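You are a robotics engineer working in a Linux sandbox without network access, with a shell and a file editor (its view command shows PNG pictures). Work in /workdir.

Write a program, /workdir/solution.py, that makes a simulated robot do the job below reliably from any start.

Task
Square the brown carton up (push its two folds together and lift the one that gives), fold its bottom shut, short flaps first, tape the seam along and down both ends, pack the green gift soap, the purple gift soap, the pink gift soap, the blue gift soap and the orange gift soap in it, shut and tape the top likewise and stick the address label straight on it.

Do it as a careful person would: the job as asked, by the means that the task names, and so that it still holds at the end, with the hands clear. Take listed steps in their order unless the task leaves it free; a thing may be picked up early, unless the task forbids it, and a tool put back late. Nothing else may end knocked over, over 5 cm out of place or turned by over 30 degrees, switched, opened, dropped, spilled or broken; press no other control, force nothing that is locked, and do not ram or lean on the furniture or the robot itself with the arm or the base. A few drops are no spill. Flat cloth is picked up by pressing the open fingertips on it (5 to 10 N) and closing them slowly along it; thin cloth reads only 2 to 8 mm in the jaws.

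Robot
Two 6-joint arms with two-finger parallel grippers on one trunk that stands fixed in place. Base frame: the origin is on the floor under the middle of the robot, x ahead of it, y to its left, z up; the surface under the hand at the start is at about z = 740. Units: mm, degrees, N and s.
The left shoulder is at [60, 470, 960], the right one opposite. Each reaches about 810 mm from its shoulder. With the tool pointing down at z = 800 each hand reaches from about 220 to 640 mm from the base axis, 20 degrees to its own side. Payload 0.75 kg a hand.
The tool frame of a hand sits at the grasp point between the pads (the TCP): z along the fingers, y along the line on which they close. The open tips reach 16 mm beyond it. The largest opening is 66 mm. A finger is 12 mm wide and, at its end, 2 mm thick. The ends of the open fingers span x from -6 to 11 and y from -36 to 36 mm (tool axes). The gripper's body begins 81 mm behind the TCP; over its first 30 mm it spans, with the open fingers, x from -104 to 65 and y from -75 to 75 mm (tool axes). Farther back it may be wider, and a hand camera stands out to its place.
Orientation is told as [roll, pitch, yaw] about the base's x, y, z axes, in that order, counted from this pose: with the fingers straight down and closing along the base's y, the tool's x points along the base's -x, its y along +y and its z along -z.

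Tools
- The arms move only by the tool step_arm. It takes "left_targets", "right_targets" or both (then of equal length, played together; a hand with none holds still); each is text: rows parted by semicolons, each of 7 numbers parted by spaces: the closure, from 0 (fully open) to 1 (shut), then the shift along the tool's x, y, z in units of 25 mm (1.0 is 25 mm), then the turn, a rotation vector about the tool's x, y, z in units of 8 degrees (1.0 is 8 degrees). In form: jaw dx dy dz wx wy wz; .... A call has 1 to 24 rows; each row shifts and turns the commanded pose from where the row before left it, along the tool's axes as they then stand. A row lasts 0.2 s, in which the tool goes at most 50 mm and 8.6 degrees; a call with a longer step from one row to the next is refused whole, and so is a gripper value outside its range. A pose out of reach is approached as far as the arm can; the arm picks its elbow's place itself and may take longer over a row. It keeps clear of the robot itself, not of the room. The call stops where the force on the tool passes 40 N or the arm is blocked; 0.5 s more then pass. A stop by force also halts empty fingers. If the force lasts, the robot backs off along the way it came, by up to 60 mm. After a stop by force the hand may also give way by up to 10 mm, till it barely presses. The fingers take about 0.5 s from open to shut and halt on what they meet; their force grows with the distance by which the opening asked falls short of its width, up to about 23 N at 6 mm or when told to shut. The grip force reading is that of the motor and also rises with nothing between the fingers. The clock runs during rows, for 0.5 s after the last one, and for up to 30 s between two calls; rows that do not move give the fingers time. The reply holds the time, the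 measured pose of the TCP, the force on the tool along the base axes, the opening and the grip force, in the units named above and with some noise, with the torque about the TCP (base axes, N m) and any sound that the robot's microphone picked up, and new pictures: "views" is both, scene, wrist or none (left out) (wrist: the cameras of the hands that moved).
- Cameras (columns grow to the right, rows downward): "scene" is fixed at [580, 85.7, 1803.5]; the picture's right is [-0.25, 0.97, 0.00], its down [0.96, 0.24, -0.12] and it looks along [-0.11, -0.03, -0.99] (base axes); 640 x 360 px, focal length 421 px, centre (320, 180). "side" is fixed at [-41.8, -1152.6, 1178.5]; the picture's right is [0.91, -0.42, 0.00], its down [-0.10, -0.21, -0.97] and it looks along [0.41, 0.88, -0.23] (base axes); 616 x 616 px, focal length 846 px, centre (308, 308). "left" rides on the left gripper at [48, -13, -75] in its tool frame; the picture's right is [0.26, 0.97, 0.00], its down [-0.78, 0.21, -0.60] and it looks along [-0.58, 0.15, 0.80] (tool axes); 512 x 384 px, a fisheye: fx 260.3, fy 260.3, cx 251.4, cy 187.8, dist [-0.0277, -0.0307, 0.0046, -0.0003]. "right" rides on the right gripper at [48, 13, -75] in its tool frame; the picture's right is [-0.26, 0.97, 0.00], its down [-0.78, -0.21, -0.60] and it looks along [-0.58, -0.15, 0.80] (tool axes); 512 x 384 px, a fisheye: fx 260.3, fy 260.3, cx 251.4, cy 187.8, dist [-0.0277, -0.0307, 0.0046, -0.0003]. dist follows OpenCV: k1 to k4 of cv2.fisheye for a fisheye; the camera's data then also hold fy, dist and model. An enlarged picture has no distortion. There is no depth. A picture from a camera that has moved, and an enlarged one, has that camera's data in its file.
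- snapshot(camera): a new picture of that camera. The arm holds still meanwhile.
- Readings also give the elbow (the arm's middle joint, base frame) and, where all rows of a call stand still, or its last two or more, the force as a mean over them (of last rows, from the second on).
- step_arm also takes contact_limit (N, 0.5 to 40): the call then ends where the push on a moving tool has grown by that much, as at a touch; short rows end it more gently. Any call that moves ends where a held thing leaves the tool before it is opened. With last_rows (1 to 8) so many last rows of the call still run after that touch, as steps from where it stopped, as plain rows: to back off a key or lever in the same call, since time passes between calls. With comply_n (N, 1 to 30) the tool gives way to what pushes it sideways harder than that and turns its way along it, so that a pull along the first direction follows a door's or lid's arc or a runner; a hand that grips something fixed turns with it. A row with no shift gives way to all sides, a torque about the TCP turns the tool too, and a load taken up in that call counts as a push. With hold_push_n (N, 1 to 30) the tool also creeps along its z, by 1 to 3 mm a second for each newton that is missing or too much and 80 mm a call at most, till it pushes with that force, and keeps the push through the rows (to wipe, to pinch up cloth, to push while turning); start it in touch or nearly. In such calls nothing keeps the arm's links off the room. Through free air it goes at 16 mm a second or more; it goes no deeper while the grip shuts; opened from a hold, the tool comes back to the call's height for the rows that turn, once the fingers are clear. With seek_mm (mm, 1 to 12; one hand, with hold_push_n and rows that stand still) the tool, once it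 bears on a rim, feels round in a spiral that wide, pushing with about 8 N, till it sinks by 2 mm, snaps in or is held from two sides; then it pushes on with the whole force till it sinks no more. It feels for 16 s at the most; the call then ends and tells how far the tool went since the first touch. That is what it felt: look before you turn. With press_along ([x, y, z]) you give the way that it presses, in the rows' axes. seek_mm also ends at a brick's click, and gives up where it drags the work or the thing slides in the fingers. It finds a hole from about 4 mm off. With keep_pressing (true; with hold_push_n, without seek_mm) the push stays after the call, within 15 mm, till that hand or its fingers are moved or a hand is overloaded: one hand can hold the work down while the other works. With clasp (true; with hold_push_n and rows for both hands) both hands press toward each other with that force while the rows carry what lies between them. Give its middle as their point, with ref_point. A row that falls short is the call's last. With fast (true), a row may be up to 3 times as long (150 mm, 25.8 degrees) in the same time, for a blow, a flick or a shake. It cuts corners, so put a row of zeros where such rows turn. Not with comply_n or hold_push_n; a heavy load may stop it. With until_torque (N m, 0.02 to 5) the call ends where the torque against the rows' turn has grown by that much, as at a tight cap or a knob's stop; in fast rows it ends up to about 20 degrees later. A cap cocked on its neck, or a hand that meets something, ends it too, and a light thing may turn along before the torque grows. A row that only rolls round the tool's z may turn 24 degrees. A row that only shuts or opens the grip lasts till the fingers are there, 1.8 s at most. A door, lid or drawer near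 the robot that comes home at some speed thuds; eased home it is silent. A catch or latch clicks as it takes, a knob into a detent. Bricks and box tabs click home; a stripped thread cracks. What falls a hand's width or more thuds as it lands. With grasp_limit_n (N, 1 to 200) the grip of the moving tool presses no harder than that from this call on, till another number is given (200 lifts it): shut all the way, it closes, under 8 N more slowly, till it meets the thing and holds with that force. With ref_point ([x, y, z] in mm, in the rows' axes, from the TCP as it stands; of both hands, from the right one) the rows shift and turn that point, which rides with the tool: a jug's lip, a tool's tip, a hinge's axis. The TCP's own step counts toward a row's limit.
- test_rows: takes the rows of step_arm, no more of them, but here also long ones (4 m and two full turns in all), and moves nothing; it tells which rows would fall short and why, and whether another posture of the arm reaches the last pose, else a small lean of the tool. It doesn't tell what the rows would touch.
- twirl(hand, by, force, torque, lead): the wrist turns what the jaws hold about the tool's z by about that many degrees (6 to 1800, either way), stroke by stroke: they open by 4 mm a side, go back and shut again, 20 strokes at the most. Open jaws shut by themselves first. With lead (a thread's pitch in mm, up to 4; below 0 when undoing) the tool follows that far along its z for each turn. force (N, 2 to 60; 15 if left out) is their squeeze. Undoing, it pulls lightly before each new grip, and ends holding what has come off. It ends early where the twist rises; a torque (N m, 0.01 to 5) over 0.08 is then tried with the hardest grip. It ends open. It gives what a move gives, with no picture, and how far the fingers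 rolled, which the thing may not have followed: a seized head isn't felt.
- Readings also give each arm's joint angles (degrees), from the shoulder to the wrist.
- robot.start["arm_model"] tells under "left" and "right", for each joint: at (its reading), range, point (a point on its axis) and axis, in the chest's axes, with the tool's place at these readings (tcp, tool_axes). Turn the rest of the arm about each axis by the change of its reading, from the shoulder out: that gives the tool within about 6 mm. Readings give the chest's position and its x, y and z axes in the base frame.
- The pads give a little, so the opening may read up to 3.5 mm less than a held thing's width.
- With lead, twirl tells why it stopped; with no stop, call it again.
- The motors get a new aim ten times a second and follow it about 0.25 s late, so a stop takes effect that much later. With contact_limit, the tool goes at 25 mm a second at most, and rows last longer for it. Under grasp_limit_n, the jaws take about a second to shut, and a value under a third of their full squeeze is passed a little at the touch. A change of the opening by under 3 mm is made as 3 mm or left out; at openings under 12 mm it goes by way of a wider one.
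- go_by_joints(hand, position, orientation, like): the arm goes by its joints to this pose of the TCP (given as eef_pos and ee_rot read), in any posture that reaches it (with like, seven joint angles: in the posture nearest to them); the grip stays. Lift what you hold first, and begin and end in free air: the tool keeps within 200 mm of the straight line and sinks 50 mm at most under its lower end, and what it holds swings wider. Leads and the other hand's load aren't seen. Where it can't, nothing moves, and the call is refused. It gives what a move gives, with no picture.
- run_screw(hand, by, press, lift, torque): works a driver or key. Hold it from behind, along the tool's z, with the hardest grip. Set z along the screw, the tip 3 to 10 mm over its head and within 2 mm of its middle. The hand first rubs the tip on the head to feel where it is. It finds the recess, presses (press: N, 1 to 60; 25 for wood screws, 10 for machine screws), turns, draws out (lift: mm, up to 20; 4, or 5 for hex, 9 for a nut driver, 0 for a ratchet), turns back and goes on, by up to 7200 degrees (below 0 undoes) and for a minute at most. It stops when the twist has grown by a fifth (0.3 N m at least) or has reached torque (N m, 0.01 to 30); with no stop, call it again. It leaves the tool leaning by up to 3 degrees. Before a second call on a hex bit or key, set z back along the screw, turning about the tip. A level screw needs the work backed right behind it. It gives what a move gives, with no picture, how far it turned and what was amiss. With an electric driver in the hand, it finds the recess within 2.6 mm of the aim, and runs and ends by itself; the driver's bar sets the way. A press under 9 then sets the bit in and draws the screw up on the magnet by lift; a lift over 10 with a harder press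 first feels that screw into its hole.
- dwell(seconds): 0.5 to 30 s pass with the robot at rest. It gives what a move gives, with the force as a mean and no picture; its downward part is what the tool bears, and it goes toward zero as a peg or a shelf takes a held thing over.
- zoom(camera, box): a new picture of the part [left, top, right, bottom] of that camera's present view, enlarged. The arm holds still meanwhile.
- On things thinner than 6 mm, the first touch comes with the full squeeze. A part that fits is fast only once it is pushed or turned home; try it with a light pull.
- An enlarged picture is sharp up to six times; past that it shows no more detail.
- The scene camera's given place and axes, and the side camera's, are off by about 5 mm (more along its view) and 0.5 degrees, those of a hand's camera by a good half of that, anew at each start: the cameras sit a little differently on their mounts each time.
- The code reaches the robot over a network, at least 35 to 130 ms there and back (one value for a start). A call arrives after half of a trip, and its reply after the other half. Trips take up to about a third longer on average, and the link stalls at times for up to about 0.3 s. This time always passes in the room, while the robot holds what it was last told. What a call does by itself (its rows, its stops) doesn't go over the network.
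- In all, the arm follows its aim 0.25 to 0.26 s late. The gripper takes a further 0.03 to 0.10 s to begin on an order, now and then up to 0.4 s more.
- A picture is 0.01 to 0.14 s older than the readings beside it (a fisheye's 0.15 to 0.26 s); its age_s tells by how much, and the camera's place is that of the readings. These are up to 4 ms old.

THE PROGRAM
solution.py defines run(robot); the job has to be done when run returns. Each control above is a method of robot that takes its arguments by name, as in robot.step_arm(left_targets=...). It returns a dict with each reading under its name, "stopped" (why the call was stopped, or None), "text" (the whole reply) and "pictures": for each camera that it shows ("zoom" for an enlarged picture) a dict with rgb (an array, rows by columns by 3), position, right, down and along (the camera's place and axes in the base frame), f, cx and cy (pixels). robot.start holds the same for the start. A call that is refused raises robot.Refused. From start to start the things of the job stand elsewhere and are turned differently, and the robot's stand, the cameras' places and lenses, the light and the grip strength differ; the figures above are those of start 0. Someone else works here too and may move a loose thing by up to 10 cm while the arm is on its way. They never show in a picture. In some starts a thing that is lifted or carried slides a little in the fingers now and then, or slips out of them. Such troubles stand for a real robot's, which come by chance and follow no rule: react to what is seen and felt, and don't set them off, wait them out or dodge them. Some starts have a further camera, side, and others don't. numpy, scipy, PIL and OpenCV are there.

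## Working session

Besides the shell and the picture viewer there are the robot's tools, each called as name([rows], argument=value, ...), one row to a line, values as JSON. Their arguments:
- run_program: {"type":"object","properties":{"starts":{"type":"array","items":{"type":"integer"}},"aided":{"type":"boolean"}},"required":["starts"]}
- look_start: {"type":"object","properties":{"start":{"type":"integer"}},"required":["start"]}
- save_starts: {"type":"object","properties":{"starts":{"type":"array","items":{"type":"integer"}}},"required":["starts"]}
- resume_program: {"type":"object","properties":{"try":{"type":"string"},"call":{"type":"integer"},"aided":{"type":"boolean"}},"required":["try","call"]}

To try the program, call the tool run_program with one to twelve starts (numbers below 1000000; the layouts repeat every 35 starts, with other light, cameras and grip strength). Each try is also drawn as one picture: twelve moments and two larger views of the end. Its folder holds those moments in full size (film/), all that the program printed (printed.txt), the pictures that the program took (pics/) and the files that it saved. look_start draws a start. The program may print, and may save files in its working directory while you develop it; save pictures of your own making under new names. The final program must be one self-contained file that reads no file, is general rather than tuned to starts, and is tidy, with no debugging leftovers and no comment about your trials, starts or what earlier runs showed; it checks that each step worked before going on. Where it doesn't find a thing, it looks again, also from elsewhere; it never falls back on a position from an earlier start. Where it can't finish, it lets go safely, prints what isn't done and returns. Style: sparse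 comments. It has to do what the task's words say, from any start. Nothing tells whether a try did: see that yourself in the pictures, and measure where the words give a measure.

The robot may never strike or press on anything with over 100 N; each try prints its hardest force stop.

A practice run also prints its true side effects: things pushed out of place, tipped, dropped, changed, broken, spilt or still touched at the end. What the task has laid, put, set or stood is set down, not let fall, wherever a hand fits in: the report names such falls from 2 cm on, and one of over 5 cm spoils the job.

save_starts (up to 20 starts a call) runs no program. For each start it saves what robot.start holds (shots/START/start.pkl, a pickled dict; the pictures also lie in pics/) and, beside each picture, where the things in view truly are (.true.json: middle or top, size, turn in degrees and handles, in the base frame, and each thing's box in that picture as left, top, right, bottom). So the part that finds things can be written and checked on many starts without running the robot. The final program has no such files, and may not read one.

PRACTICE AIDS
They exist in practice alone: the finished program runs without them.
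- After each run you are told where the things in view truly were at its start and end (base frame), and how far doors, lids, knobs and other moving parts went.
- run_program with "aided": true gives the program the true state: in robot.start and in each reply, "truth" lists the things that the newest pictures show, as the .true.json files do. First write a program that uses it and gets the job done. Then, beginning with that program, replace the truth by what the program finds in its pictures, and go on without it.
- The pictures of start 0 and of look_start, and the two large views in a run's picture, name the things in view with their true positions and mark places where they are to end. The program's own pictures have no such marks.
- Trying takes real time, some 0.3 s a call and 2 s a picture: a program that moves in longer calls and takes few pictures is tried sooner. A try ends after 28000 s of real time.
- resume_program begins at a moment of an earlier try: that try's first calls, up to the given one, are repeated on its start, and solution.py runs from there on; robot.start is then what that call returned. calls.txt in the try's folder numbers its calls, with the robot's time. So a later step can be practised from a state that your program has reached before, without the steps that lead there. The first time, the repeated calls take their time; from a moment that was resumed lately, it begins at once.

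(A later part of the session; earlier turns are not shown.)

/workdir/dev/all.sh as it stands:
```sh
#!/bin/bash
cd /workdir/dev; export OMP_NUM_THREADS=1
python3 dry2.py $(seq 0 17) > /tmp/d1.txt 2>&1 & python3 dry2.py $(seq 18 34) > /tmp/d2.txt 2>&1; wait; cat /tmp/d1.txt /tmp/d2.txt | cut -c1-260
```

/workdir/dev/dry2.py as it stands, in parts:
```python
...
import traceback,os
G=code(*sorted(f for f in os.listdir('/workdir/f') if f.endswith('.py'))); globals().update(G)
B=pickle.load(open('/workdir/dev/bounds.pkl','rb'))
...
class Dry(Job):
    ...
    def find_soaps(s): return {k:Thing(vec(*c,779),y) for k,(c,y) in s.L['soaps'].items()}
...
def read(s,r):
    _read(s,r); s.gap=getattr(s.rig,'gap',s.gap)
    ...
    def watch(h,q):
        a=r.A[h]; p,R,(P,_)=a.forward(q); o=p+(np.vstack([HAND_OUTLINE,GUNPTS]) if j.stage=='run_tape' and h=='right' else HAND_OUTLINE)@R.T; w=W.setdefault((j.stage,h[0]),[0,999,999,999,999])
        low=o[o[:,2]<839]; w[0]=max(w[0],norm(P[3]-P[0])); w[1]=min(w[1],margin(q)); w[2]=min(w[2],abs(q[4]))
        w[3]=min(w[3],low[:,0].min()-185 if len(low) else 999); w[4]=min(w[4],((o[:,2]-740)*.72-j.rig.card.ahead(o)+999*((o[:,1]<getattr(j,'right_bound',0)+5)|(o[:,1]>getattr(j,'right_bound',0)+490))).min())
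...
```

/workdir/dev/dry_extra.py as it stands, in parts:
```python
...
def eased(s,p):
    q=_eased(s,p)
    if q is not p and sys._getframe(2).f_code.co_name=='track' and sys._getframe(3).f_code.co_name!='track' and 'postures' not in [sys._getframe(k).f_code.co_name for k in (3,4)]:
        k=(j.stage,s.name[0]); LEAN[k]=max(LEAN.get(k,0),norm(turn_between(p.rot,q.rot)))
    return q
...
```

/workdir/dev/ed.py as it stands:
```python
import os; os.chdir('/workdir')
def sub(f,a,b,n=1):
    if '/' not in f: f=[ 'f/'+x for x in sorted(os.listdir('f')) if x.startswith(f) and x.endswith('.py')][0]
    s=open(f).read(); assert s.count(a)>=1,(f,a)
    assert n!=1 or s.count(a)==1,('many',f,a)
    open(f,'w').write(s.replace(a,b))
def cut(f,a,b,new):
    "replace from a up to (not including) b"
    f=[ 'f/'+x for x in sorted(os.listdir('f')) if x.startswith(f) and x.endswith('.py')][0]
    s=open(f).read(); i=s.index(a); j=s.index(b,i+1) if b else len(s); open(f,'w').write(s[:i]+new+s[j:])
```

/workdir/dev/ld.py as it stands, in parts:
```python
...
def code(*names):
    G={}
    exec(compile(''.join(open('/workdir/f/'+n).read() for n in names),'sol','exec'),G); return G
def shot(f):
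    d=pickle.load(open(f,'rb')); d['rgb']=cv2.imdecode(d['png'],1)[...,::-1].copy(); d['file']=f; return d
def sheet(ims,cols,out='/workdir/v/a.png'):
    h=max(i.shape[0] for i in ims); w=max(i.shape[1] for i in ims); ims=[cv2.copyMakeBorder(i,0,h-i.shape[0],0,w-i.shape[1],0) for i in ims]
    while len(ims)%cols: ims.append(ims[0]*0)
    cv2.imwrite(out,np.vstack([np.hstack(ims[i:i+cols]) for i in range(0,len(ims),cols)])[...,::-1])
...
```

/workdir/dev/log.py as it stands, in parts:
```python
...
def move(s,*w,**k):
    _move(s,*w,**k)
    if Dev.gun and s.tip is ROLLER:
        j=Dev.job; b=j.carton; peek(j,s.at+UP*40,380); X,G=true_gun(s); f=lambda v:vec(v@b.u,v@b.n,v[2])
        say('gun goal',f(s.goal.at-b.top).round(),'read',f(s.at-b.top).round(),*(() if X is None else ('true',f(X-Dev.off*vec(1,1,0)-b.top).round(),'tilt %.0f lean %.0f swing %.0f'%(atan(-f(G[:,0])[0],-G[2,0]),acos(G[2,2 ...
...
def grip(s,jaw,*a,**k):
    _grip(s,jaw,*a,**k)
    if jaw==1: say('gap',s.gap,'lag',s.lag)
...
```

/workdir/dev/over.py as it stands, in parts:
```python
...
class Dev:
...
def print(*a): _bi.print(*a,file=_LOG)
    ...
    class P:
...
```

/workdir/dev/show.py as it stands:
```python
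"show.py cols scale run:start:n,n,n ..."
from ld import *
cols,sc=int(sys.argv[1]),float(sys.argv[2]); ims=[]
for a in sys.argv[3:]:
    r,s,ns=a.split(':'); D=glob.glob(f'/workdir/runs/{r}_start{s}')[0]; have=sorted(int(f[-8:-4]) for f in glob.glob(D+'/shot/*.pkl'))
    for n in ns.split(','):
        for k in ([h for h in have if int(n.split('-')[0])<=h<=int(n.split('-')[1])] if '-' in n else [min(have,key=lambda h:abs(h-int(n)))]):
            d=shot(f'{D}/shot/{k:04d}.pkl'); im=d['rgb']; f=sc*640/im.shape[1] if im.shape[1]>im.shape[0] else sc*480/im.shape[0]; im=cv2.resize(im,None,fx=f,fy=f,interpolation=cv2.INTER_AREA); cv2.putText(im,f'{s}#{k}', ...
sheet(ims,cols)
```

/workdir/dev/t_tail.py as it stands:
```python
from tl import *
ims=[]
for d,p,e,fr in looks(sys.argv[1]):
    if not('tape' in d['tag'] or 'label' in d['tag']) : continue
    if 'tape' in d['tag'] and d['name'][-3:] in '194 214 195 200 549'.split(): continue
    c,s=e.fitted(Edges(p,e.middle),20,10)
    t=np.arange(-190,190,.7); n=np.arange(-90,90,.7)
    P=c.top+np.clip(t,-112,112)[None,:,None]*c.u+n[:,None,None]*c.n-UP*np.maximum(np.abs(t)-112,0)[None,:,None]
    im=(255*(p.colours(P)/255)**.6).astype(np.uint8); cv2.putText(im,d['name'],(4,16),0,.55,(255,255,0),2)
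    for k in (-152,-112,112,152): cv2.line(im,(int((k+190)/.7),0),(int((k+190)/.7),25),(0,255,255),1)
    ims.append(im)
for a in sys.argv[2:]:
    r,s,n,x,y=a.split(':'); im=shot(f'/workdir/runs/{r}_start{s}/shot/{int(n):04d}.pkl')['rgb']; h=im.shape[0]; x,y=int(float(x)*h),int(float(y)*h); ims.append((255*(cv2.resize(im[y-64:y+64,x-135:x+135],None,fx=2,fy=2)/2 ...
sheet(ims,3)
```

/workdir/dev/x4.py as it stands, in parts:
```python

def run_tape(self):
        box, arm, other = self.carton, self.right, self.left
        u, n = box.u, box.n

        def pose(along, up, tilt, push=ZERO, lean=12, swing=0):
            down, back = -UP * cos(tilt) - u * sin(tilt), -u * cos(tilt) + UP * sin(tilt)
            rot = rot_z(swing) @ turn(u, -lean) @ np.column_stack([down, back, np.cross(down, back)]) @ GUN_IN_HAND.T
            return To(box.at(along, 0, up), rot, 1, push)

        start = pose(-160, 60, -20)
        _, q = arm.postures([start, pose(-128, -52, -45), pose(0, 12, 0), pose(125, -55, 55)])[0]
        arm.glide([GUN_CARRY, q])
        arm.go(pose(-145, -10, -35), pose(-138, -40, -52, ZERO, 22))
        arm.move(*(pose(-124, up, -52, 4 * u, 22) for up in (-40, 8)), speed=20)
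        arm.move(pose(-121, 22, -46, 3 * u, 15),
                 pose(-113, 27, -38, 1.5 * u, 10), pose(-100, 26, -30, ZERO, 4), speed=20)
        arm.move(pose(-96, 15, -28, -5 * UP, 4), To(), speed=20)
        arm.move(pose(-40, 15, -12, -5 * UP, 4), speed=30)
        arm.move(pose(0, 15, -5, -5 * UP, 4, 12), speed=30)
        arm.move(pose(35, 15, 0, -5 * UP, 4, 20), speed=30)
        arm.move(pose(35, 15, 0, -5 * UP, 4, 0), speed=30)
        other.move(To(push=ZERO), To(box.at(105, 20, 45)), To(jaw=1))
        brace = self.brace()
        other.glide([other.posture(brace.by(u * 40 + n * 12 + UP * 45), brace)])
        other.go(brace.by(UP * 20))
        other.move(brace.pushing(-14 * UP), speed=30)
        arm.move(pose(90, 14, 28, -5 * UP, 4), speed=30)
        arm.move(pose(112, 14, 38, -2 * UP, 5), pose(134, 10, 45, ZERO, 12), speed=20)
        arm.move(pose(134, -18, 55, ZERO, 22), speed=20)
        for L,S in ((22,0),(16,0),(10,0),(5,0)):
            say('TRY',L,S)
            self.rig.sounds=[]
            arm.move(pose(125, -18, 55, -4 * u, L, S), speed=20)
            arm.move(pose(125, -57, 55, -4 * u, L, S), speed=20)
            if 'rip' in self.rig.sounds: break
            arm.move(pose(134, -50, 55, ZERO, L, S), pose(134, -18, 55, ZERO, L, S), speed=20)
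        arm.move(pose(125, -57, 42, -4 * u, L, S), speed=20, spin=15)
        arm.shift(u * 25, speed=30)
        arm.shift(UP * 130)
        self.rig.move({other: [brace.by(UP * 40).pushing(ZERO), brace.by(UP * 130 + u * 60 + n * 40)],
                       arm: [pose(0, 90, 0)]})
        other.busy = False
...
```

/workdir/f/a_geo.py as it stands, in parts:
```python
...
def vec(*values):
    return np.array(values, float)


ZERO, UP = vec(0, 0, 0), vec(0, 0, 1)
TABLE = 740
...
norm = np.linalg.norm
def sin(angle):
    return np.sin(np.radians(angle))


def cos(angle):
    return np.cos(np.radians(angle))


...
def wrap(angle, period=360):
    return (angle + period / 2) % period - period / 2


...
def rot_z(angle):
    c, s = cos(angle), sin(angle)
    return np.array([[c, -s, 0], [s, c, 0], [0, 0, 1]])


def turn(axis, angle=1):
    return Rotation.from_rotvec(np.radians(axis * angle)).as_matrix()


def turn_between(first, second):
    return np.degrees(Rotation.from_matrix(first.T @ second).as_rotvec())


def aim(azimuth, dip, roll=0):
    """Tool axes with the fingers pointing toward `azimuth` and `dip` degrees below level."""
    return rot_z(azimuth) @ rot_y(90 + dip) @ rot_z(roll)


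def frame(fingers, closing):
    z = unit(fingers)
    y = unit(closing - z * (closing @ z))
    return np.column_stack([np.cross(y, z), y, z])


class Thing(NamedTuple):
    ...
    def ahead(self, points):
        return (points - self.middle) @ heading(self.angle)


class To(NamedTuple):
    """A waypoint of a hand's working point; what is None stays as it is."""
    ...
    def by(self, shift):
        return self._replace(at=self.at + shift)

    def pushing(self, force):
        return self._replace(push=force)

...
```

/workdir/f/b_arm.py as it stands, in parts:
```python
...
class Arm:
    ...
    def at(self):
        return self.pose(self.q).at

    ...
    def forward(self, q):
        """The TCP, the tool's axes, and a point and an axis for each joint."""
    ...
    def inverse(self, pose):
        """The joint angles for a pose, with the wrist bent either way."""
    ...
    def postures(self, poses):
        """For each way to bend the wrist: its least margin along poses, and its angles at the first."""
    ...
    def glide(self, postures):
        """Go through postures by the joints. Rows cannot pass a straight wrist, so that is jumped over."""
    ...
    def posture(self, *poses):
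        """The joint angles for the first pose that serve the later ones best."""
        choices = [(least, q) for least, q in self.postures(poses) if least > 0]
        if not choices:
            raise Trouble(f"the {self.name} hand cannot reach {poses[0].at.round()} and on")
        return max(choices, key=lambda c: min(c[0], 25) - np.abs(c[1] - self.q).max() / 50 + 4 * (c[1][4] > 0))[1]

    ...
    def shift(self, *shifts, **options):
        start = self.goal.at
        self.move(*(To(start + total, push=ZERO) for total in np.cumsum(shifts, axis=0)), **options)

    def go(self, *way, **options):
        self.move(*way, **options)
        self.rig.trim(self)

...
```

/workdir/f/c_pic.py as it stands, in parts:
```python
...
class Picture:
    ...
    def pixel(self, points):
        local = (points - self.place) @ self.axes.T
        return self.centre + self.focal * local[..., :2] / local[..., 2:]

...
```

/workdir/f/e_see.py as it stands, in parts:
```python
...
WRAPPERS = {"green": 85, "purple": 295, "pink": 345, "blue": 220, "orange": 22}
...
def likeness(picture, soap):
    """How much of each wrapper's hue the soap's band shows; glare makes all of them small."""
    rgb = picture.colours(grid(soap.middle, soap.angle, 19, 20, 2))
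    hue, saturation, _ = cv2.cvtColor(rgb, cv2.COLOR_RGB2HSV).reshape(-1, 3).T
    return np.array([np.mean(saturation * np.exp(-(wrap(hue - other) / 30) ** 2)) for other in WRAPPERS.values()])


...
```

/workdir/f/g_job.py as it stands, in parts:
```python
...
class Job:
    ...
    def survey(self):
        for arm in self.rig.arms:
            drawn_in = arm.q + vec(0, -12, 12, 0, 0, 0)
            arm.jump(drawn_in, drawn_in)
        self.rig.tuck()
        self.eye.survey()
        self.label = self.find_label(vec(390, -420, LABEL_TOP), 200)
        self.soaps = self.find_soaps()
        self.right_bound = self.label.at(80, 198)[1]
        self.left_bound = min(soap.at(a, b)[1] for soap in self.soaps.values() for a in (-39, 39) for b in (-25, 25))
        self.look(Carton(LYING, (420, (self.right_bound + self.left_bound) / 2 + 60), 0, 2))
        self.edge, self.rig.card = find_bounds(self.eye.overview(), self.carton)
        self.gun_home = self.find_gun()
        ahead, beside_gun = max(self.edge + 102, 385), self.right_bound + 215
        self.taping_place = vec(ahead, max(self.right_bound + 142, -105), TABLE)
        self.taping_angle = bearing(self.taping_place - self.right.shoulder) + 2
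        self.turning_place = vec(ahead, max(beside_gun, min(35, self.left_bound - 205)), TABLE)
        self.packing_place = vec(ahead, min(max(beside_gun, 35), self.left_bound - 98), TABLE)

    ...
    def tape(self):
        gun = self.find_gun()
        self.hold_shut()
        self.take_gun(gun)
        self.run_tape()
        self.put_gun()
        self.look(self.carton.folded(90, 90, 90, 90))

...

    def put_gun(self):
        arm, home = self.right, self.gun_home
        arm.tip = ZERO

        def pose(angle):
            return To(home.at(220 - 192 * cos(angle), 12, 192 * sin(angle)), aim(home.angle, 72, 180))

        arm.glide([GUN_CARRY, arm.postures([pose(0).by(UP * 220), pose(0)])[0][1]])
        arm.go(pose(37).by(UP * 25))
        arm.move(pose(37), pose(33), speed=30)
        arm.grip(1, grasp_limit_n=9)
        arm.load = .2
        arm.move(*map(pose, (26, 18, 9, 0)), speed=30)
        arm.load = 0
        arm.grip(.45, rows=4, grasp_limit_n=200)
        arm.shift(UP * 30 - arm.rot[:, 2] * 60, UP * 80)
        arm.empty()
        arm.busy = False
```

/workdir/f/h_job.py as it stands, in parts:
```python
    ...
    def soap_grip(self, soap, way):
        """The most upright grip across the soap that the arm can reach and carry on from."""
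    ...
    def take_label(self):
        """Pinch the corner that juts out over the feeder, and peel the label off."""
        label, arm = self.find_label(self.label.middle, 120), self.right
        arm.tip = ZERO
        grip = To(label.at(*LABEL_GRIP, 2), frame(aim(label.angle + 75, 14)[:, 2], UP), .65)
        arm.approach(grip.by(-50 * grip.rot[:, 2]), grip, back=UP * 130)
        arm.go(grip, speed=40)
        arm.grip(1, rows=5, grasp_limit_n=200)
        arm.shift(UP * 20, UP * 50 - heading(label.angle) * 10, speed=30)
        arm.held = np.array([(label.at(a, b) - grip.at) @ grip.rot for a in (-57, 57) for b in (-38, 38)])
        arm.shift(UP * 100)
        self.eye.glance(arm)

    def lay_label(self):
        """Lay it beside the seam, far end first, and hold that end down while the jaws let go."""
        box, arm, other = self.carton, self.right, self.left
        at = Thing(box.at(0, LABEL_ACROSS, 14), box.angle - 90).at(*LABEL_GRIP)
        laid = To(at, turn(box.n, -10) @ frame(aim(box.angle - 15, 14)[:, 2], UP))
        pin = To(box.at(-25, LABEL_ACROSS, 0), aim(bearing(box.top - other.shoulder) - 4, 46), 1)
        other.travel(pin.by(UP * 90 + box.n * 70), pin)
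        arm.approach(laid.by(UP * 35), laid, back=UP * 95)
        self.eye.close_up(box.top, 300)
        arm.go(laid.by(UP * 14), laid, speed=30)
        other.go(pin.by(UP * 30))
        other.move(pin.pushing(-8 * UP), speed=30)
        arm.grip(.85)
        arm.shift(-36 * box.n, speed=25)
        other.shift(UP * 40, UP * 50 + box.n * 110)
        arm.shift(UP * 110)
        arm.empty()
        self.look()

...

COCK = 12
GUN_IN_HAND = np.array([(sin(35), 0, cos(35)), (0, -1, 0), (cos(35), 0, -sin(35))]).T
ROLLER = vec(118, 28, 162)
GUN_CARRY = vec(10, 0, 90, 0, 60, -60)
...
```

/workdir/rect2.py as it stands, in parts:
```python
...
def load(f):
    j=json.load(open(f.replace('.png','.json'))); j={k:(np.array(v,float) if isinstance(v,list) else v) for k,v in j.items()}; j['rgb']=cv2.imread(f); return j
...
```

resume_program(try="107_start20", call=199, aided=true)

```text
start 20: the program ran to its end; ended at 520 s after 94 calls; force stops 0; side effects: none; picture: runs/110_start20/film.png
truly, at the start (base frame, mm): brown carton middle [478.0, 74.0, 742.0], turned -85.0 degrees; green gift soap middle [615.0, 306.0, 764.0], turned 100.0 degrees; brown carton inside top [438.0, 70.0, 818.0], turned -85.0 degrees; purple gift soap middle [602.0, 415.0, 764.0], turned 93.0 degrees; pink gift soap middle [531.0, 296.0, 764.0], turned 95.0 degrees; blue gift soap middle [517.0, 405.0, 764.0], turned 102.0 degrees; orange gift soap middle [440.0, 340.0, 764.0], turned 99.0 degrees; address label middle [372.0, -438.0, 824.0], turned -89.0 degrees; brown carton back bottom flap middle [408.0, -83.0, 751.0], turned to 0.0 degrees (shut 90.0, open 0.0); brown carton right bottom flap middle [415.0, -118.0, 744.0], turned to -0.0 degrees (shut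 90.0, open 0.0); brown carton front bottom flap middle [394.0, 66.0, 742.0], turned to 0.0 degrees (shut 90.0, open 0.0); brown carton back wall middle [491.0, -76.0, 751.0], turned to 178.0 degrees (shut 90.0, open 0.0); brown carton left bottom flap middle [395.0, 101.0, 748.0], turned to 0.0 degrees (shut 90.0, open 0.0); brown carton right wall middle [495.0, -111.0, 744.0], turned to 2.0 degrees (shut 90.0, open 0.0); soap board middle [524.0, 351.0, 744.0], turned 97.0 degrees; brown carton left wall middle [474.0, 109.0, 748.0], turned to 2.0 degrees (shut 90.0, open 0.0)
truly, at the end (base frame, mm): brown carton middle [333.0, -146.0, 861.0], turned -41.0 degrees; green gift soap middle [615.0, 306.0, 764.0], turned 100.0 degrees; brown carton inside top [384.0, -88.0, 901.0], turned -41.0 degrees; purple gift soap middle [602.0, 415.0, 764.0], turned 93.0 degrees; pink gift soap middle [531.0, 296.0, 764.0], turned 95.0 degrees; blue gift soap middle [517.0, 405.0, 764.0], turned 102.0 degrees; orange gift soap middle [440.0, 340.0, 764.0], turned 99.0 degrees; address label middle [372.0, -438.0, 824.0], turned -89.0 degrees
truly, parts that move: brown carton back bottom flap turns from 90 (shut) to 0 (open) degrees: 0 at the start, 0 to 90.3 on the way, 90.3 at the end; brown carton right bottom flap turns from 90 (shut) to 0 (open) degrees: -0 at the start, -0 to 90 on the way, 90 at the end; brown carton front bottom flap turns from 90 (shut) to 0 (open) degrees: 0 at the start, 0 to 90 on the way, 89.9 at the end; brown carton back wall turns from 90 (shut) to 0 (open) degrees: 178 at the start, 91.3 to 178 on the way, 91.5 at the end; brown carton left bottom flap turns from 90 (shut) to 0 (open) degrees: 0 at the start, 0 to 90 on the way, 90 at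 the end; brown carton right wall turns from 90 (shut) to 0 (open) degrees: 2 at the start, 2 to 88.7 on the way, 88.5 at the end; brown carton left wall turns from 90 (shut) to 0 (open) degrees: 2 at the start, 2 to 88.7 on the way, 88.5 at the end; brown carton left top flap turns from 90 (shut) to 0 (open) degrees: 0 at the start, 0 to 0 on the way, 0 at the end
```

```bash
cd /workdir; cut -c1-200 runs/110_start20/log.txt; cd dev; python3 t_tail.py '110*'
```

```text
#199 == 5 tape the bottom t0 real0
#212 followed 7 l at [91. -0.  9.] lag [ 1.  0. -4.] push [ 0.  1. -9.]
#213 end hold_shut lz915
#219 gap 23.0 lag [-0.6  0.4 -1. ]
#222 gap 21.7 lag [0.1 2.  2.2]
#223 end take_gun lz915 rz881
#226 gun goal [-138.   -0.  -40.] read [-139.   -2.  -46.] true [-136.   -5.  -41.] tilt -53 lean 20 swing 2
#228 NOTE heard: rip, rip, rip
#229 gun goal [-124.   -0.    8.] read [-121.    0.   13.] true [-118.   -2.   14.] tilt -52 lean 19 swing 2
#231 gun goal [-100.   -0.   26.] read [-98.   5.  28.] true [-99.   0.  29.] tilt -28 lean 1 swing 1
#233 gun goal [-96.  -0.  15.] read [-107.   -7.    8.] true [-100.  -13.   14.] tilt -27 lean -1 swing 1
#234 NOTE heard: rip
#235 gun goal [-40.  -0.  15.] read [-47.  -5.   9.] true [-38. -18.  14.] tilt -12 lean -0 swing 7
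#236 NOTE heard: rip
#237 gun goal [ 0. -0. 15.] read [-6. -6. 10.] true [  1. -17.  15.] tilt -5 lean -1 swing 16
#238 NOTE heard: rip
#239 gun goal [35.  0. 15.] read [31. -4. 11.] true [38. -7. 15.] tilt -1 lean -0 swing 16
#241 gun goal [35. -0. 15.] read [38. -3. 10.] true [49. -6. 15.] tilt -2 lean 0 swing -1
#242 NOTE heard: rip
#248 NOTE heard: rip
#249 gun goal [90.  0. 14.] read [98. -4. 12.] true [105.  -8.  14.] tilt 26 lean 0 swing -2
#251 gun goal [134.  -0.  10.] read [139.  -2.   5.] true [146.  -8.  -1.] tilt 43 lean 9 swing -4
#253 gun goal [134.   0. -18.] read [136.  -1. -23.] true [142.  -4. -32.] tilt 53 lean 20 swing -4
#253 TRY 22 0
#255 gun goal [125.   0. -18.] read [119.   1. -20.] true [128.  -3. -33.] tilt 53 lean 20 swing -6
#257 gun goal [125.   0. -57.] read [119.  -0. -59.] true [128.  -3. -71.] tilt 53 lean 20 swing -6
#259 gun goal [134.   0. -18.] read [138.  -1. -23.] true [147.  -5. -36.] tilt 52 lean 20 swing -5
#259 TRY 16 0
#261 gun goal [125.  -0. -18.] read [118.   3. -16.] true [128.  -1. -27.] tilt 52 lean 15 swing -5
#263 gun goal [125.   0. -57.] read [118.   2. -58.] true [128.  -3. -70.] tilt 52 lean 15 swing -6
#265 gun goal [134.  -0. -18.] read [137.  -1. -25.] true [147.  -6. -36.] tilt 51 lean 14 swing -5
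#265 TRY 10 0
#267 gun goal [125.   0. -18.] read [118.   2. -16.] true [128.  -5. -27.] tilt 52 lean 9 swing -5
#269 gun goal [125.   0. -57.] read [118.   2. -56.] true [128.  -5. -68.] tilt 52 lean 8 swing -5
#271 gun goal [134.   0. -18.] read [137.   0. -21.] true [148.  -6. -32.] tilt 50 lean 9 swing -3
#271 TRY 5 0
#272 NOTE heard: rip
#273 gun goal [125.   0. -18.] read [117.   4. -14.] true [126.  -1. -25.] tilt 51 lean 6 swing -3
#275 gun goal [125.   0. -57.] read [117.   6. -51.] true [128.  -2. -62.] tilt 51 lean 5 swing -4
#276 NOTE heard: snap
#277 gun goal [125.   0. -57.] read [115.   3. -52.] true [128.  -4. -62.] tilt 40 lean 3 swing -4
#279 gun goal [150.   0. -57.] read [154.  -1. -61.] true [167.  -9. -69.] tilt 38 lean 2 swing -4
#281 gun goal [150.   0.  73.] read [155.  -1.  69.] true [167.  -8.  60.] tilt 36 lean 8 swing 2
#288 gap 22.3 lag [ 0.6 -3.9 -1.7]
#291 end put_gun
#293 look on its [383 -87  49  87  90  90  90  90] moved [-2  1  1] true-est [ 2.9 -2.9 -1. ] -2 w88 b[90 90 90 90] t[-0 ? 1 ?]
#293 DONE t520 real290
```

View /workdir/v/a.png

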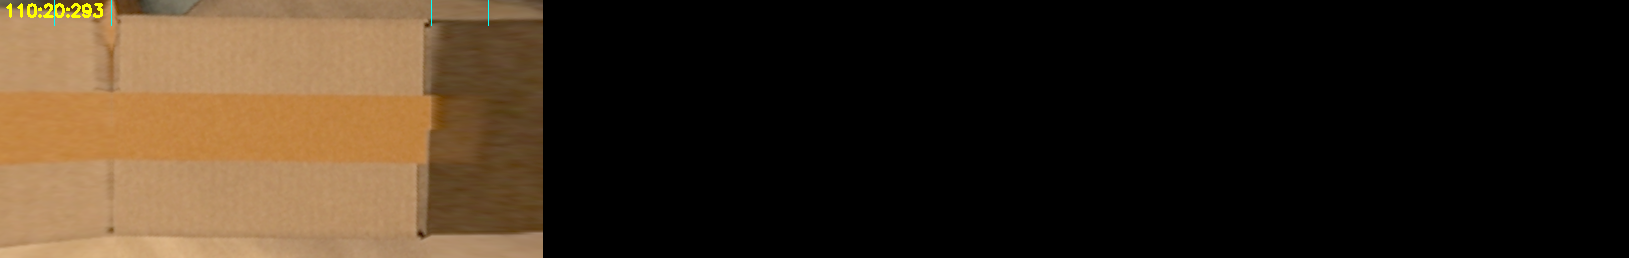

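```bash
cd /workdir
python3 - <<'E'
import sys; sys.path.insert(0,'/workdir/dev')
from ed import *
cut('g_job','    def run_tape(self):','    def put_gun(self):','''    def run_tape(self):
        """Up one end, along the seam and down the other end. Tells whether that sounded like one strip.

        The roller has to lie flat, so the gun is brought into reach by turning it in the plane that it rolls on,
        and it is rocked on the ends, as it sits a little differently in the jaws each time.
        """
        box, arm, other, sounds = self.carton, self.right, self.left, self.rig.sounds
        u, n, far = box.u, box.n, norm((box.top - arm.shoulder)[:2]) - 470

        def pose(along, up, tilt, push, lean, swing):
            down, back = -UP * cos(tilt) - u * sin(tilt), -u * cos(tilt) + UP * sin(tilt)
            rot = rot_z(swing) @ turn(u, -lean) @ np.column_stack([down, back, np.cross(down, back)])
            return To(box.at(along, 2, up), rot @ GUN_IN_HAND.T, 1, push)

        def on_end(along, up, tilt, push=0, rock=0):
            return pose(along, up, tilt, push * u, np.clip(far / 4.5, 4, 28), rock)

        def on_top(along, up, tilt, push=0):
            return pose(along, up, tilt, -push * UP, np.clip(far / 14, 3, 8), np.clip(far / 170, 0, .7) * tilt)

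        def heard(*way, **options):
            sounds.clear()
            arm.move(*way, **options)
            return set(sounds)

        _, q = arm.postures([on_top(-160, 60, -20), on_end(-128, -40, -52), on_top(0, 15, 0), on_end(125, -55, 55)])[0]
        arm.glide([GUN_CARRY, q])
        arm.go(on_end(-145, -10, -35), on_end(-138, -38, -52, rock=-7))
        stages = [heard(*(on_end(-124, up, -52, 4, rock) for up, rock in ((-38, -7), (-34, 3), (-14, -7), (8, 0))),
                        on_end(-121, 24, -46, 3, -4), on_top(-113, 28, -38), on_top(-100, 26, -28), speed=20, spin=12),
                  heard(on_top(-96, 14, -24, 5), To(), on_top(-40, 14, -10, 5), on_top(35, 14, 0, 5), speed=30)]
        other.move(To(push=ZERO), To(box.at(105, 20, 45)), To(jaw=1))
        brace = self.brace()
        other.glide([other.posture(brace.by(u * 40 + n * 12 + UP * 45), brace)])
        other.go(brace.by(UP * 20))
        other.move(brace.pushing(-16 * UP), speed=30)
        stages += [heard(on_top(90, 14, 24, 5), on_top(110, 14, 34, 2), on_top(134, 14, 42), speed=25),
                   heard(on_end(134, -10, 55, rock=8), *(on_end(125, up, 55, -4, rock) for up, rock in (
                       (-10, 8), (-16, -1), (-36, 8), (-52, -1), (-56, 8))), speed=20, spin=12)]
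        cut = heard(on_end(125, -56, 41, -4, 5), speed=20, spin=15)
        arm.shift(u * 25, speed=30)
        arm.shift(UP * 130)
        self.rig.move({other: [brace.by(UP * 40).pushing(ZERO), brace.by(UP * 130 + u * 60 + n * 40)],
                       arm: [on_top(0, 90, 0)]})
        other.busy = False
        return all(stage == {"rip"} for stage in stages) and "snap" in cut

''')
sub('h_job',"COCK = 12\n","")
E
cat dev/all.sh; dev/all.sh 2>&1 | sed 's/| near.*lay_label[0-9]*//' | cut -c1-170
```

```text
#!/bin/bash
cd /workdir/dev; export OMP_NUM_THREADS=1
python3 dry2.py $(seq 0 17) > /tmp/d1.txt 2>&1 & python3 dry2.py $(seq 18 34) > /tmp/d2.txt 2>&1; wait; cat /tmp/d1.txt /tmp/d2.txt | cut -c1-260
0 t918  |  
1 t931 run_tape.r:card-4 take_label.r:deck-6 |  
2 t899  |  
3 t905  |  
4 t889  |  
5 t896  |  
6 t926  |  
7 t878  |  
8 t889  |  
9 t921  |  
10 t924  |  
11 t892  |  
12 t923  |  
13 t923  |  
14 t897  |  
15 t920 run_tape.r:card-3 |  
16 t887 run_tape.r:card-13 take_label.r:deck-1 |  
17 t882  |  
18 t895 take_label.r:deck-4 |  
19 t888  |  
20 t896  |  
21 t915  |  
22 t898  |  
23 t886  |  
24 t894 take_label.r:deck-17 |  
25 t888 run_tape.r:card-9 |  
26 t891 run_tape.r:deck-1 |  
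27 t925 lift_fold.l:deck-3 run_tape.r:card-24 |  
28 t925 .r:m3 put_gun.r:m2 clasp.r:m3 take_label.r:m3 |  
29 t918 pin.l:deck-16 lift_fold.l:deck-20 run_tape.r:card3 take_label.r:deck-13 |  
30 t896 run_tape.r:card2 |  
31 t892 pack.l:card-25 |  
32 t909 pin.l:deck-5 lift_fold.l:deck-4 run_tape.r:card-50 take_label.r:deck-12 |  
33 t888  |  
34 t925  |  
```

```bash
cd /workdir/dev; cat >> dry_extra.py <<'E'
TRACE=[]
E
python3 - <<'E'
import sys; sys.path.insert(0,'/workdir/dev')
from ed import *
sub('dev/dry2.py',"        low=o[o[:,2]<839];","        if j.stage==os.environ.get('DRAW'): TRACE.append(o)\n        low=o[o[:,2]<839];")
s=open('dev/dry2.py').read()
s+='''    if TRACE:
        pic=Picture(r.start['pictures']['scene']); im=cv2.resize(pic.rgb,None,fx=2,fy=2); P=np.vstack(TRACE); TRACE.clear(); c=j.rig.card
        gap=(P[:,2]-740)*.72-c.ahead(P)
        for p in pic.pixel(P[gap<3]): cv2.circle(im,tuple((2*p).astype(int).tolist()),2,(255,0,0),-1)
        for p in pic.pixel(np.array([c.at(0,y) for y in range(-300,300,10)])): cv2.circle(im,tuple((2*p).astype(int).tolist()),1,(0,255,255),-1)
        m=(2*pic.pixel(c.at(-60,-100))).astype(int); im=im[max(m[1]-200,0):m[1]+200,max(m[0]-280,0):m[0]+280].copy(); cv2.putText(im,str(i),(4,16),0,.55,(255,255,0),2)
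        globals().setdefault('IMS',[]).append(im); sheet(IMS,3)
'''
open('dev/dry2.py','w').write(s)
E
DRAW=run_tape python3 dry2.py 32 27 16 25 1 15 | cut -c1-80
```

```text
32 t909 pin.l:deck-5 lift_fold.l:deck-4 run_tape.r:card-50 take_label.r:deck-12 
27 t925 lift_fold.l:deck-3 run_tape.r:card-24 | | near lift_fold15 fold_short_28
16 t887 run_tape.r:card-13 take_label.r:deck-1 | | near lift_fold15 fold_short_2
25 t888 run_tape.r:card-9 | | near lift_fold15 fold_short_21 splay10 hold_short_
1 t931 run_tape.r:card-4 take_label.r:deck-6 | | near lift_fold15 fold_short_28 
15 t920 run_tape.r:card-3 | | near lift_fold15 fold_short_28 splay10 hold_short_
```

View /workdir/v/a.png

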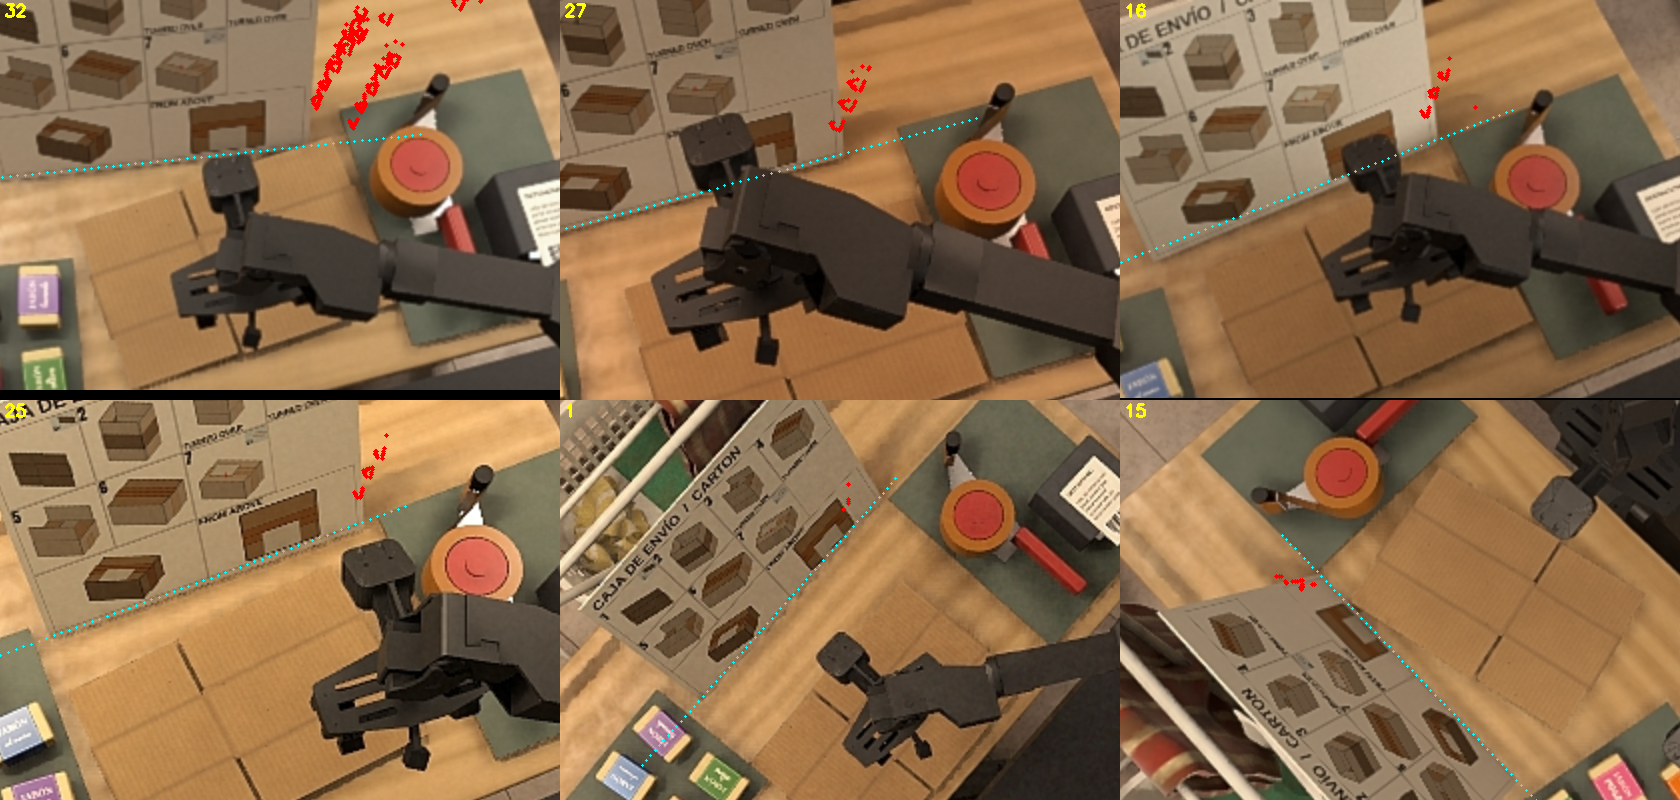

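```bash
cd /workdir/dev; python3 - <<'E'
import sys; sys.path.insert(0,'/workdir/dev')
from ed import *
sub('g_job',"""        self.taping_place = vec(ahead, max(self.right_bound + 142, -105), TABLE)
""","""        before_card = np.clip(self.rig.card.middle[0] - 220, max(self.edge + 102, 366), ahead)
        self.taping_place = vec(before_card, max(self.right_bound + 142, -105), TABLE)
""")
E
python3 dry2.py 32 27 16 25 1 15 29 24 18| sed 's/| near.*lay_label[0-9]*//'
cat > ck.py <<'E'
from ld import *
import os
G=code(*sorted(f for f in os.listdir('/workdir/f') if f.endswith('.py'))); globals().update(G)
class U(pickle.Unpickler):
    def persistent_load(s,i): return None if i=='robot' else G[i]
def ck(run,i): return U(open(f'/workdir/runs/{run}/ck{i}.pkl','rb')).load()
def hand_picture(job,d):
    arm=getattr(job,d['camera']); z=arm.zero; arm.zero=0*z; s=arm.side
    import json
    ax=np.array([d[k] for k in('right','down','along')],float)
    return ax
def truth(d): return {t['name'].replace('brown carton ',''):t for t in d['truth'] or []}
E
python3 show.py 4 .66 107:5:313 107:20:329-445 107:30:308-402 2>&1 | tail -3; python3 - <<'E'
from ck import *
ims=[]
for s in (5,20,30):
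    k=0
    for f in sorted(glob.glob(f'/workdir/runs/107_start{s}/shot/*.pkl')):
        d=pickle.load(open(f,'rb'))
        if d['camera']=='left' and d['tag'].startswith('pack'):
            if k<9 or k%3==0:
                im=cv2.resize(shot(f)['rgb'],(340,255)); cv2.putText(im,f'{s}#{f[-7:-4]}',(4,16),0,.55,(255,255,0),2); ims.append(im)
            k+=1
sheet(ims,5); print(d.keys(),shot(f)['rgb'].shape)
E
```

```text
32 t906 pin.l:deck-5 lift_fold.l:deck-4 run_tape.r:card-44 take_label.r:deck-12 lay_label.r:deck-8 |  
27 t924 lift_fold.l:deck-3 run_tape.r:card-10 lay_label.r:deck-12 |  
16 t884 run_tape.r:deck-14,card1 take_label.r:deck-1 lay_label.r:deck-7 |  
25 t888 run_tape.r:card3 lay_label.r:deck-7 |  
1 t931 take_label.r:deck-6 lay_label.r:deck-7 |  
15 t920 lay_label.r:deck-12 |  
29 t917 pin.l:deck-16 lift_fold.l:deck-20 take_label.r:deck-13 lay_label.r:deck-12 |  
24 t894 take_label.r:deck-17 |  
18 t895 take_label.r:deck-4 |  
dict_keys(['position', 'right', 'down', 'along', 'f', 'cx', 'cy', 'age_s', 'png', 'camera', 'truth', 'tag', 'meta']) (360, 640, 3)
```

View /workdir/v/a.png

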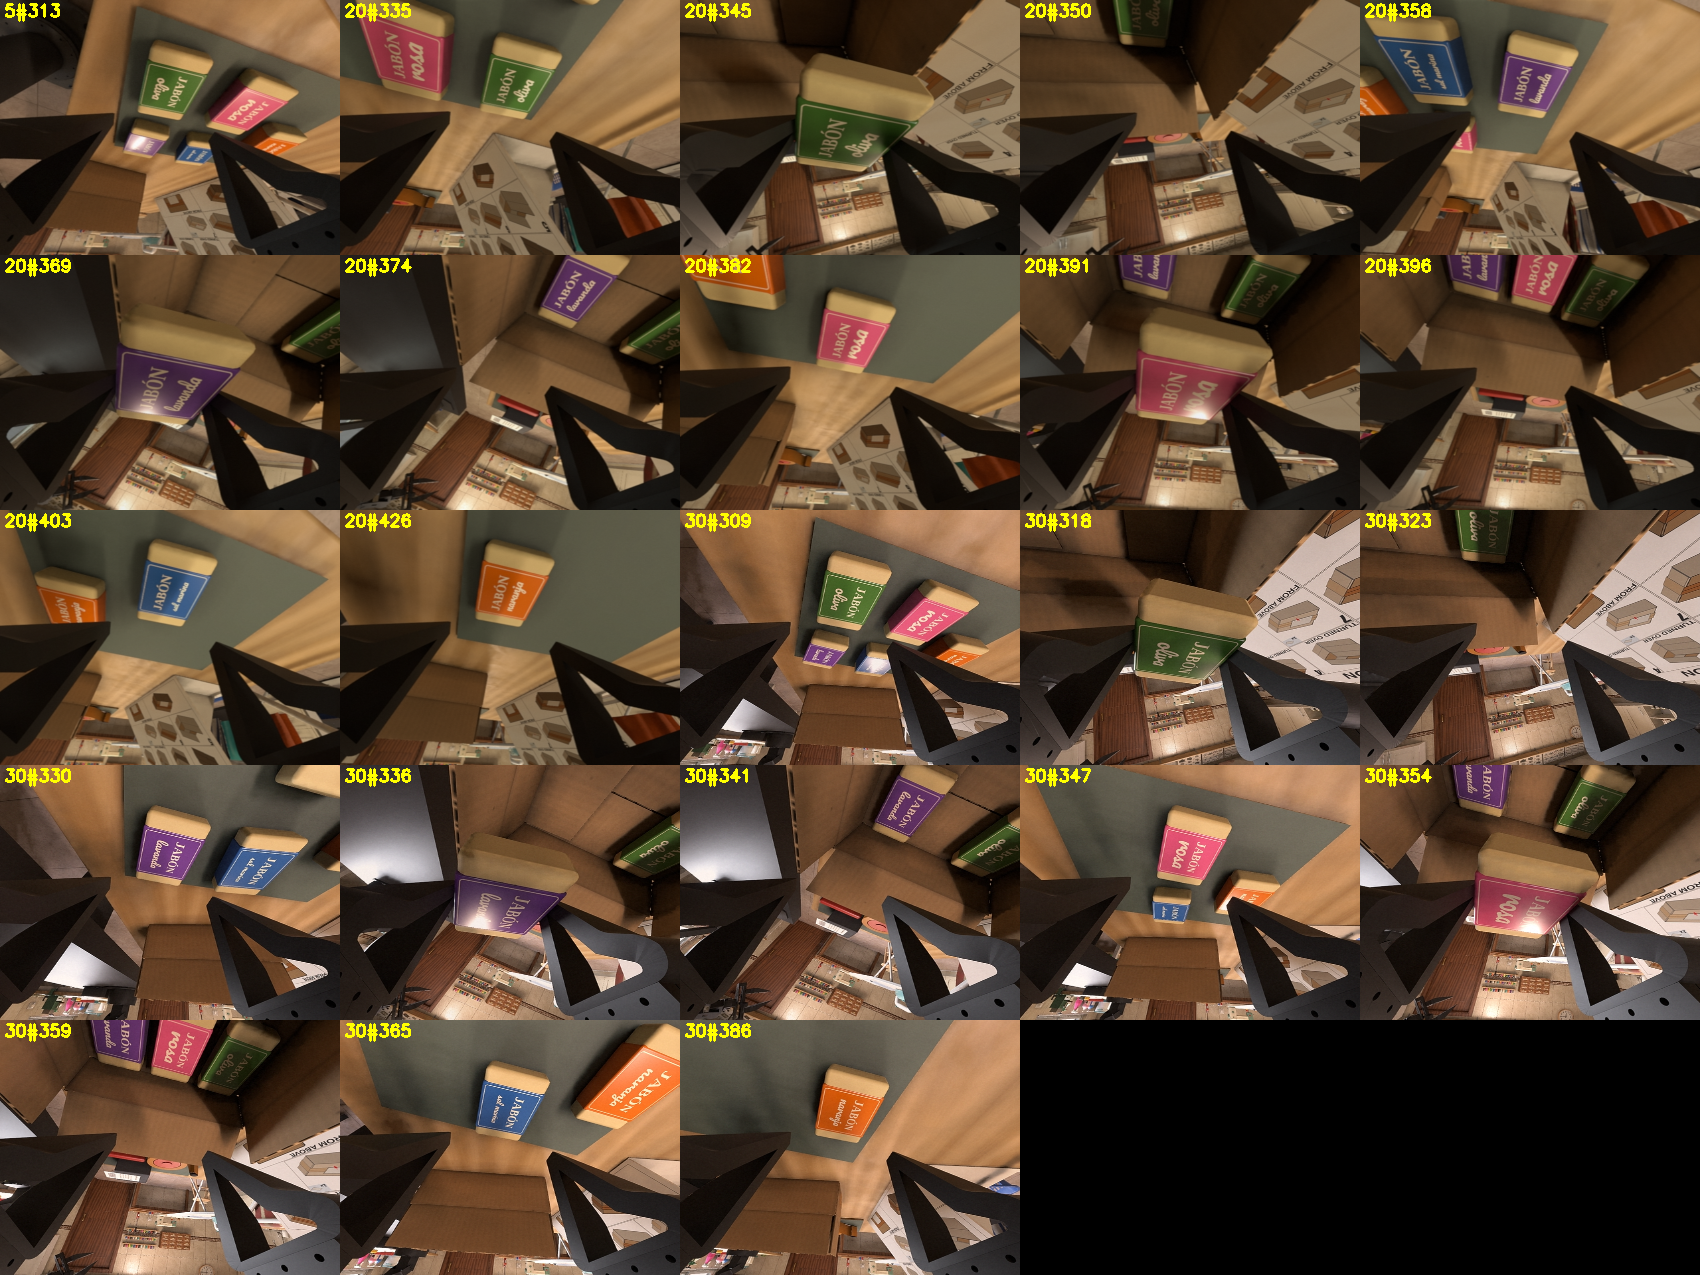

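```bash
cd /workdir/dev; python3 - <<'E'
import sys; sys.path.insert(0,'/workdir/dev')
from ed import *
sub('c_pic',"local[..., :2] / local[..., 2:]","local[..., :2] / np.maximum(local[..., 2:], 1)")
sub('h_job',"frame(aim(label.angle + 75, 14)[:, 2], UP)","frame(aim(label.angle + 75, 14)[:, 2], -UP)")
sub('h_job',"frame(aim(box.angle - 15, 14)[:, 2], UP)","frame(aim(box.angle - 15, 14)[:, 2], -UP)")
E
python3 dry2.py 32 27 24 33 19 28 20 | cut -c1-250
cat > t_gl.py <<'E'
from ck import *
import time
ims=[]
for s in (5,20,30):
    k=0
    for f in sorted(glob.glob(f'/workdir/runs/107_start{s}/shot/*.pkl')):
        d=pickle.load(open(f,'rb'))
        if d['camera']=='left' and d['tag'].startswith('pack'):
            k+=1
            if k%3!=1: continue
            d=shot(f); col=d['tag'].split()[2]; job=ck(f'107_start{s}',8+len([1 for _ in range(0,k,3)])); arm=job.left; t0=time.time()
            e=job.soaps[col]; grip,_=job.soap_grip(e,[]); q=arm.posture(grip.by(UP*85)); best=None
            for q in arm.inverse(arm.eased(grip.by(UP*85))):
                (tcp,rot,_),(rt,rr,_)=arm.forward(q),arm.forward(q-arm.zero); m=norm(rt+rr@vec(48,-13,-75)-d['position'])
                if best is None or m<best[0]: best=m,tcp,rot,rt,rr
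            m,tcp,rot,rt,rr=best; place=vec(*d['position']); tw=rot@rr.T
            p=Picture(d,np.r_[tcp+tw@(place-rt)-place,turn_between(np.eye(3),tw)])
            S=find_soaps(p,e.middle,150); T=truth(d).get(col+' gift soap')
            print(s,col,'%.0f'%m,'scene-true',T and (e.middle-T['centre'])[:2].round(),[((x.middle-e.middle)[:2].round().tolist(),round(wrap(x.angle-e.angle,180)),list(WRAPPERS)[likeness(p,x).argmax()],round(likeness(p,x).max(),2)) for x in S],'%.1fs'%(time.time()-t0))
            im=p.rgb.copy()
            for x in S+[e]: cv2.polylines(im,[p.pixel(np.array([x.at(a,b) for a,b in((-39,-25),(39,-25),(39,25),(-39,25))])).astype(np.int32)],True,(255,0,0) if x is e else (0,255,255))
            ims.append(cv2.resize(im,None,fx=.66,fy=.66,interpolation=3))
sheet(ims,4)
E
python3 t_gl.py
```

```text
32 t909 pin.l:deck-5 lift_fold.l:deck-4 run_tape.r:card-44 take_label.r:deck-64 lay_label.r:deck-89 | | near lift_fold15 fold_short_21 splay10 hold_short_23 fold_top25 lay_label14 
27 t926 lift_fold.l:deck-3 run_tape.r:card-10 take_label.r:deck-45 lay_label.r:deck-92 | | near lift_fold15 fold_short_26 splay10 hold_short_23 fold_top25 lay_label12 
24 t897 take_label.r:deck-69 lay_label.r:deck-77 | | near lift_fold15 fold_short_21 splay10 hold_short_23 fold_top25 lay_label11 
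33 t893 lay_label.r:deck-43 | | near lift_fold17 fold_short_17 splay18 hold_short_23 fold_top25 lay_label7 
19 t893 lay_label.r:deck-44 | | near lift_fold16 fold_short_18 splay12 hold_short_23 fold_top25 lay_label8 
28 t929 .r:m3 put_gun.r:m2 clasp.r:m3 take_label.r:m3 lay_label.r:deck-50 | | near lift_fold15 splay10 hold_short_23 fold_top25 lay_label6 
20 t898 take_label.r:deck-6 lay_label.r:deck-73 | | near lift_fold15 fold_short_25 splay10 hold_short_23 fold_top25 lay_label10 Traceback (most recent call last):
  File "/workdir/dev/t_gl.py", line 11, in <module>
    d=shot(f); col=d['tag'].split()[2]; job=ck(f'107_start{s}',8+len([1 for _ in range(0,k,3)])); arm=job.left; t0=time.time()
                                                                                                      ^^^^^^^^
AttributeError: 'tuple' object has no attribute 'left'
```

View /workdir/v/a.png

```text
The path /workdir/v/a.png does not exist. Please provide a valid path.
```

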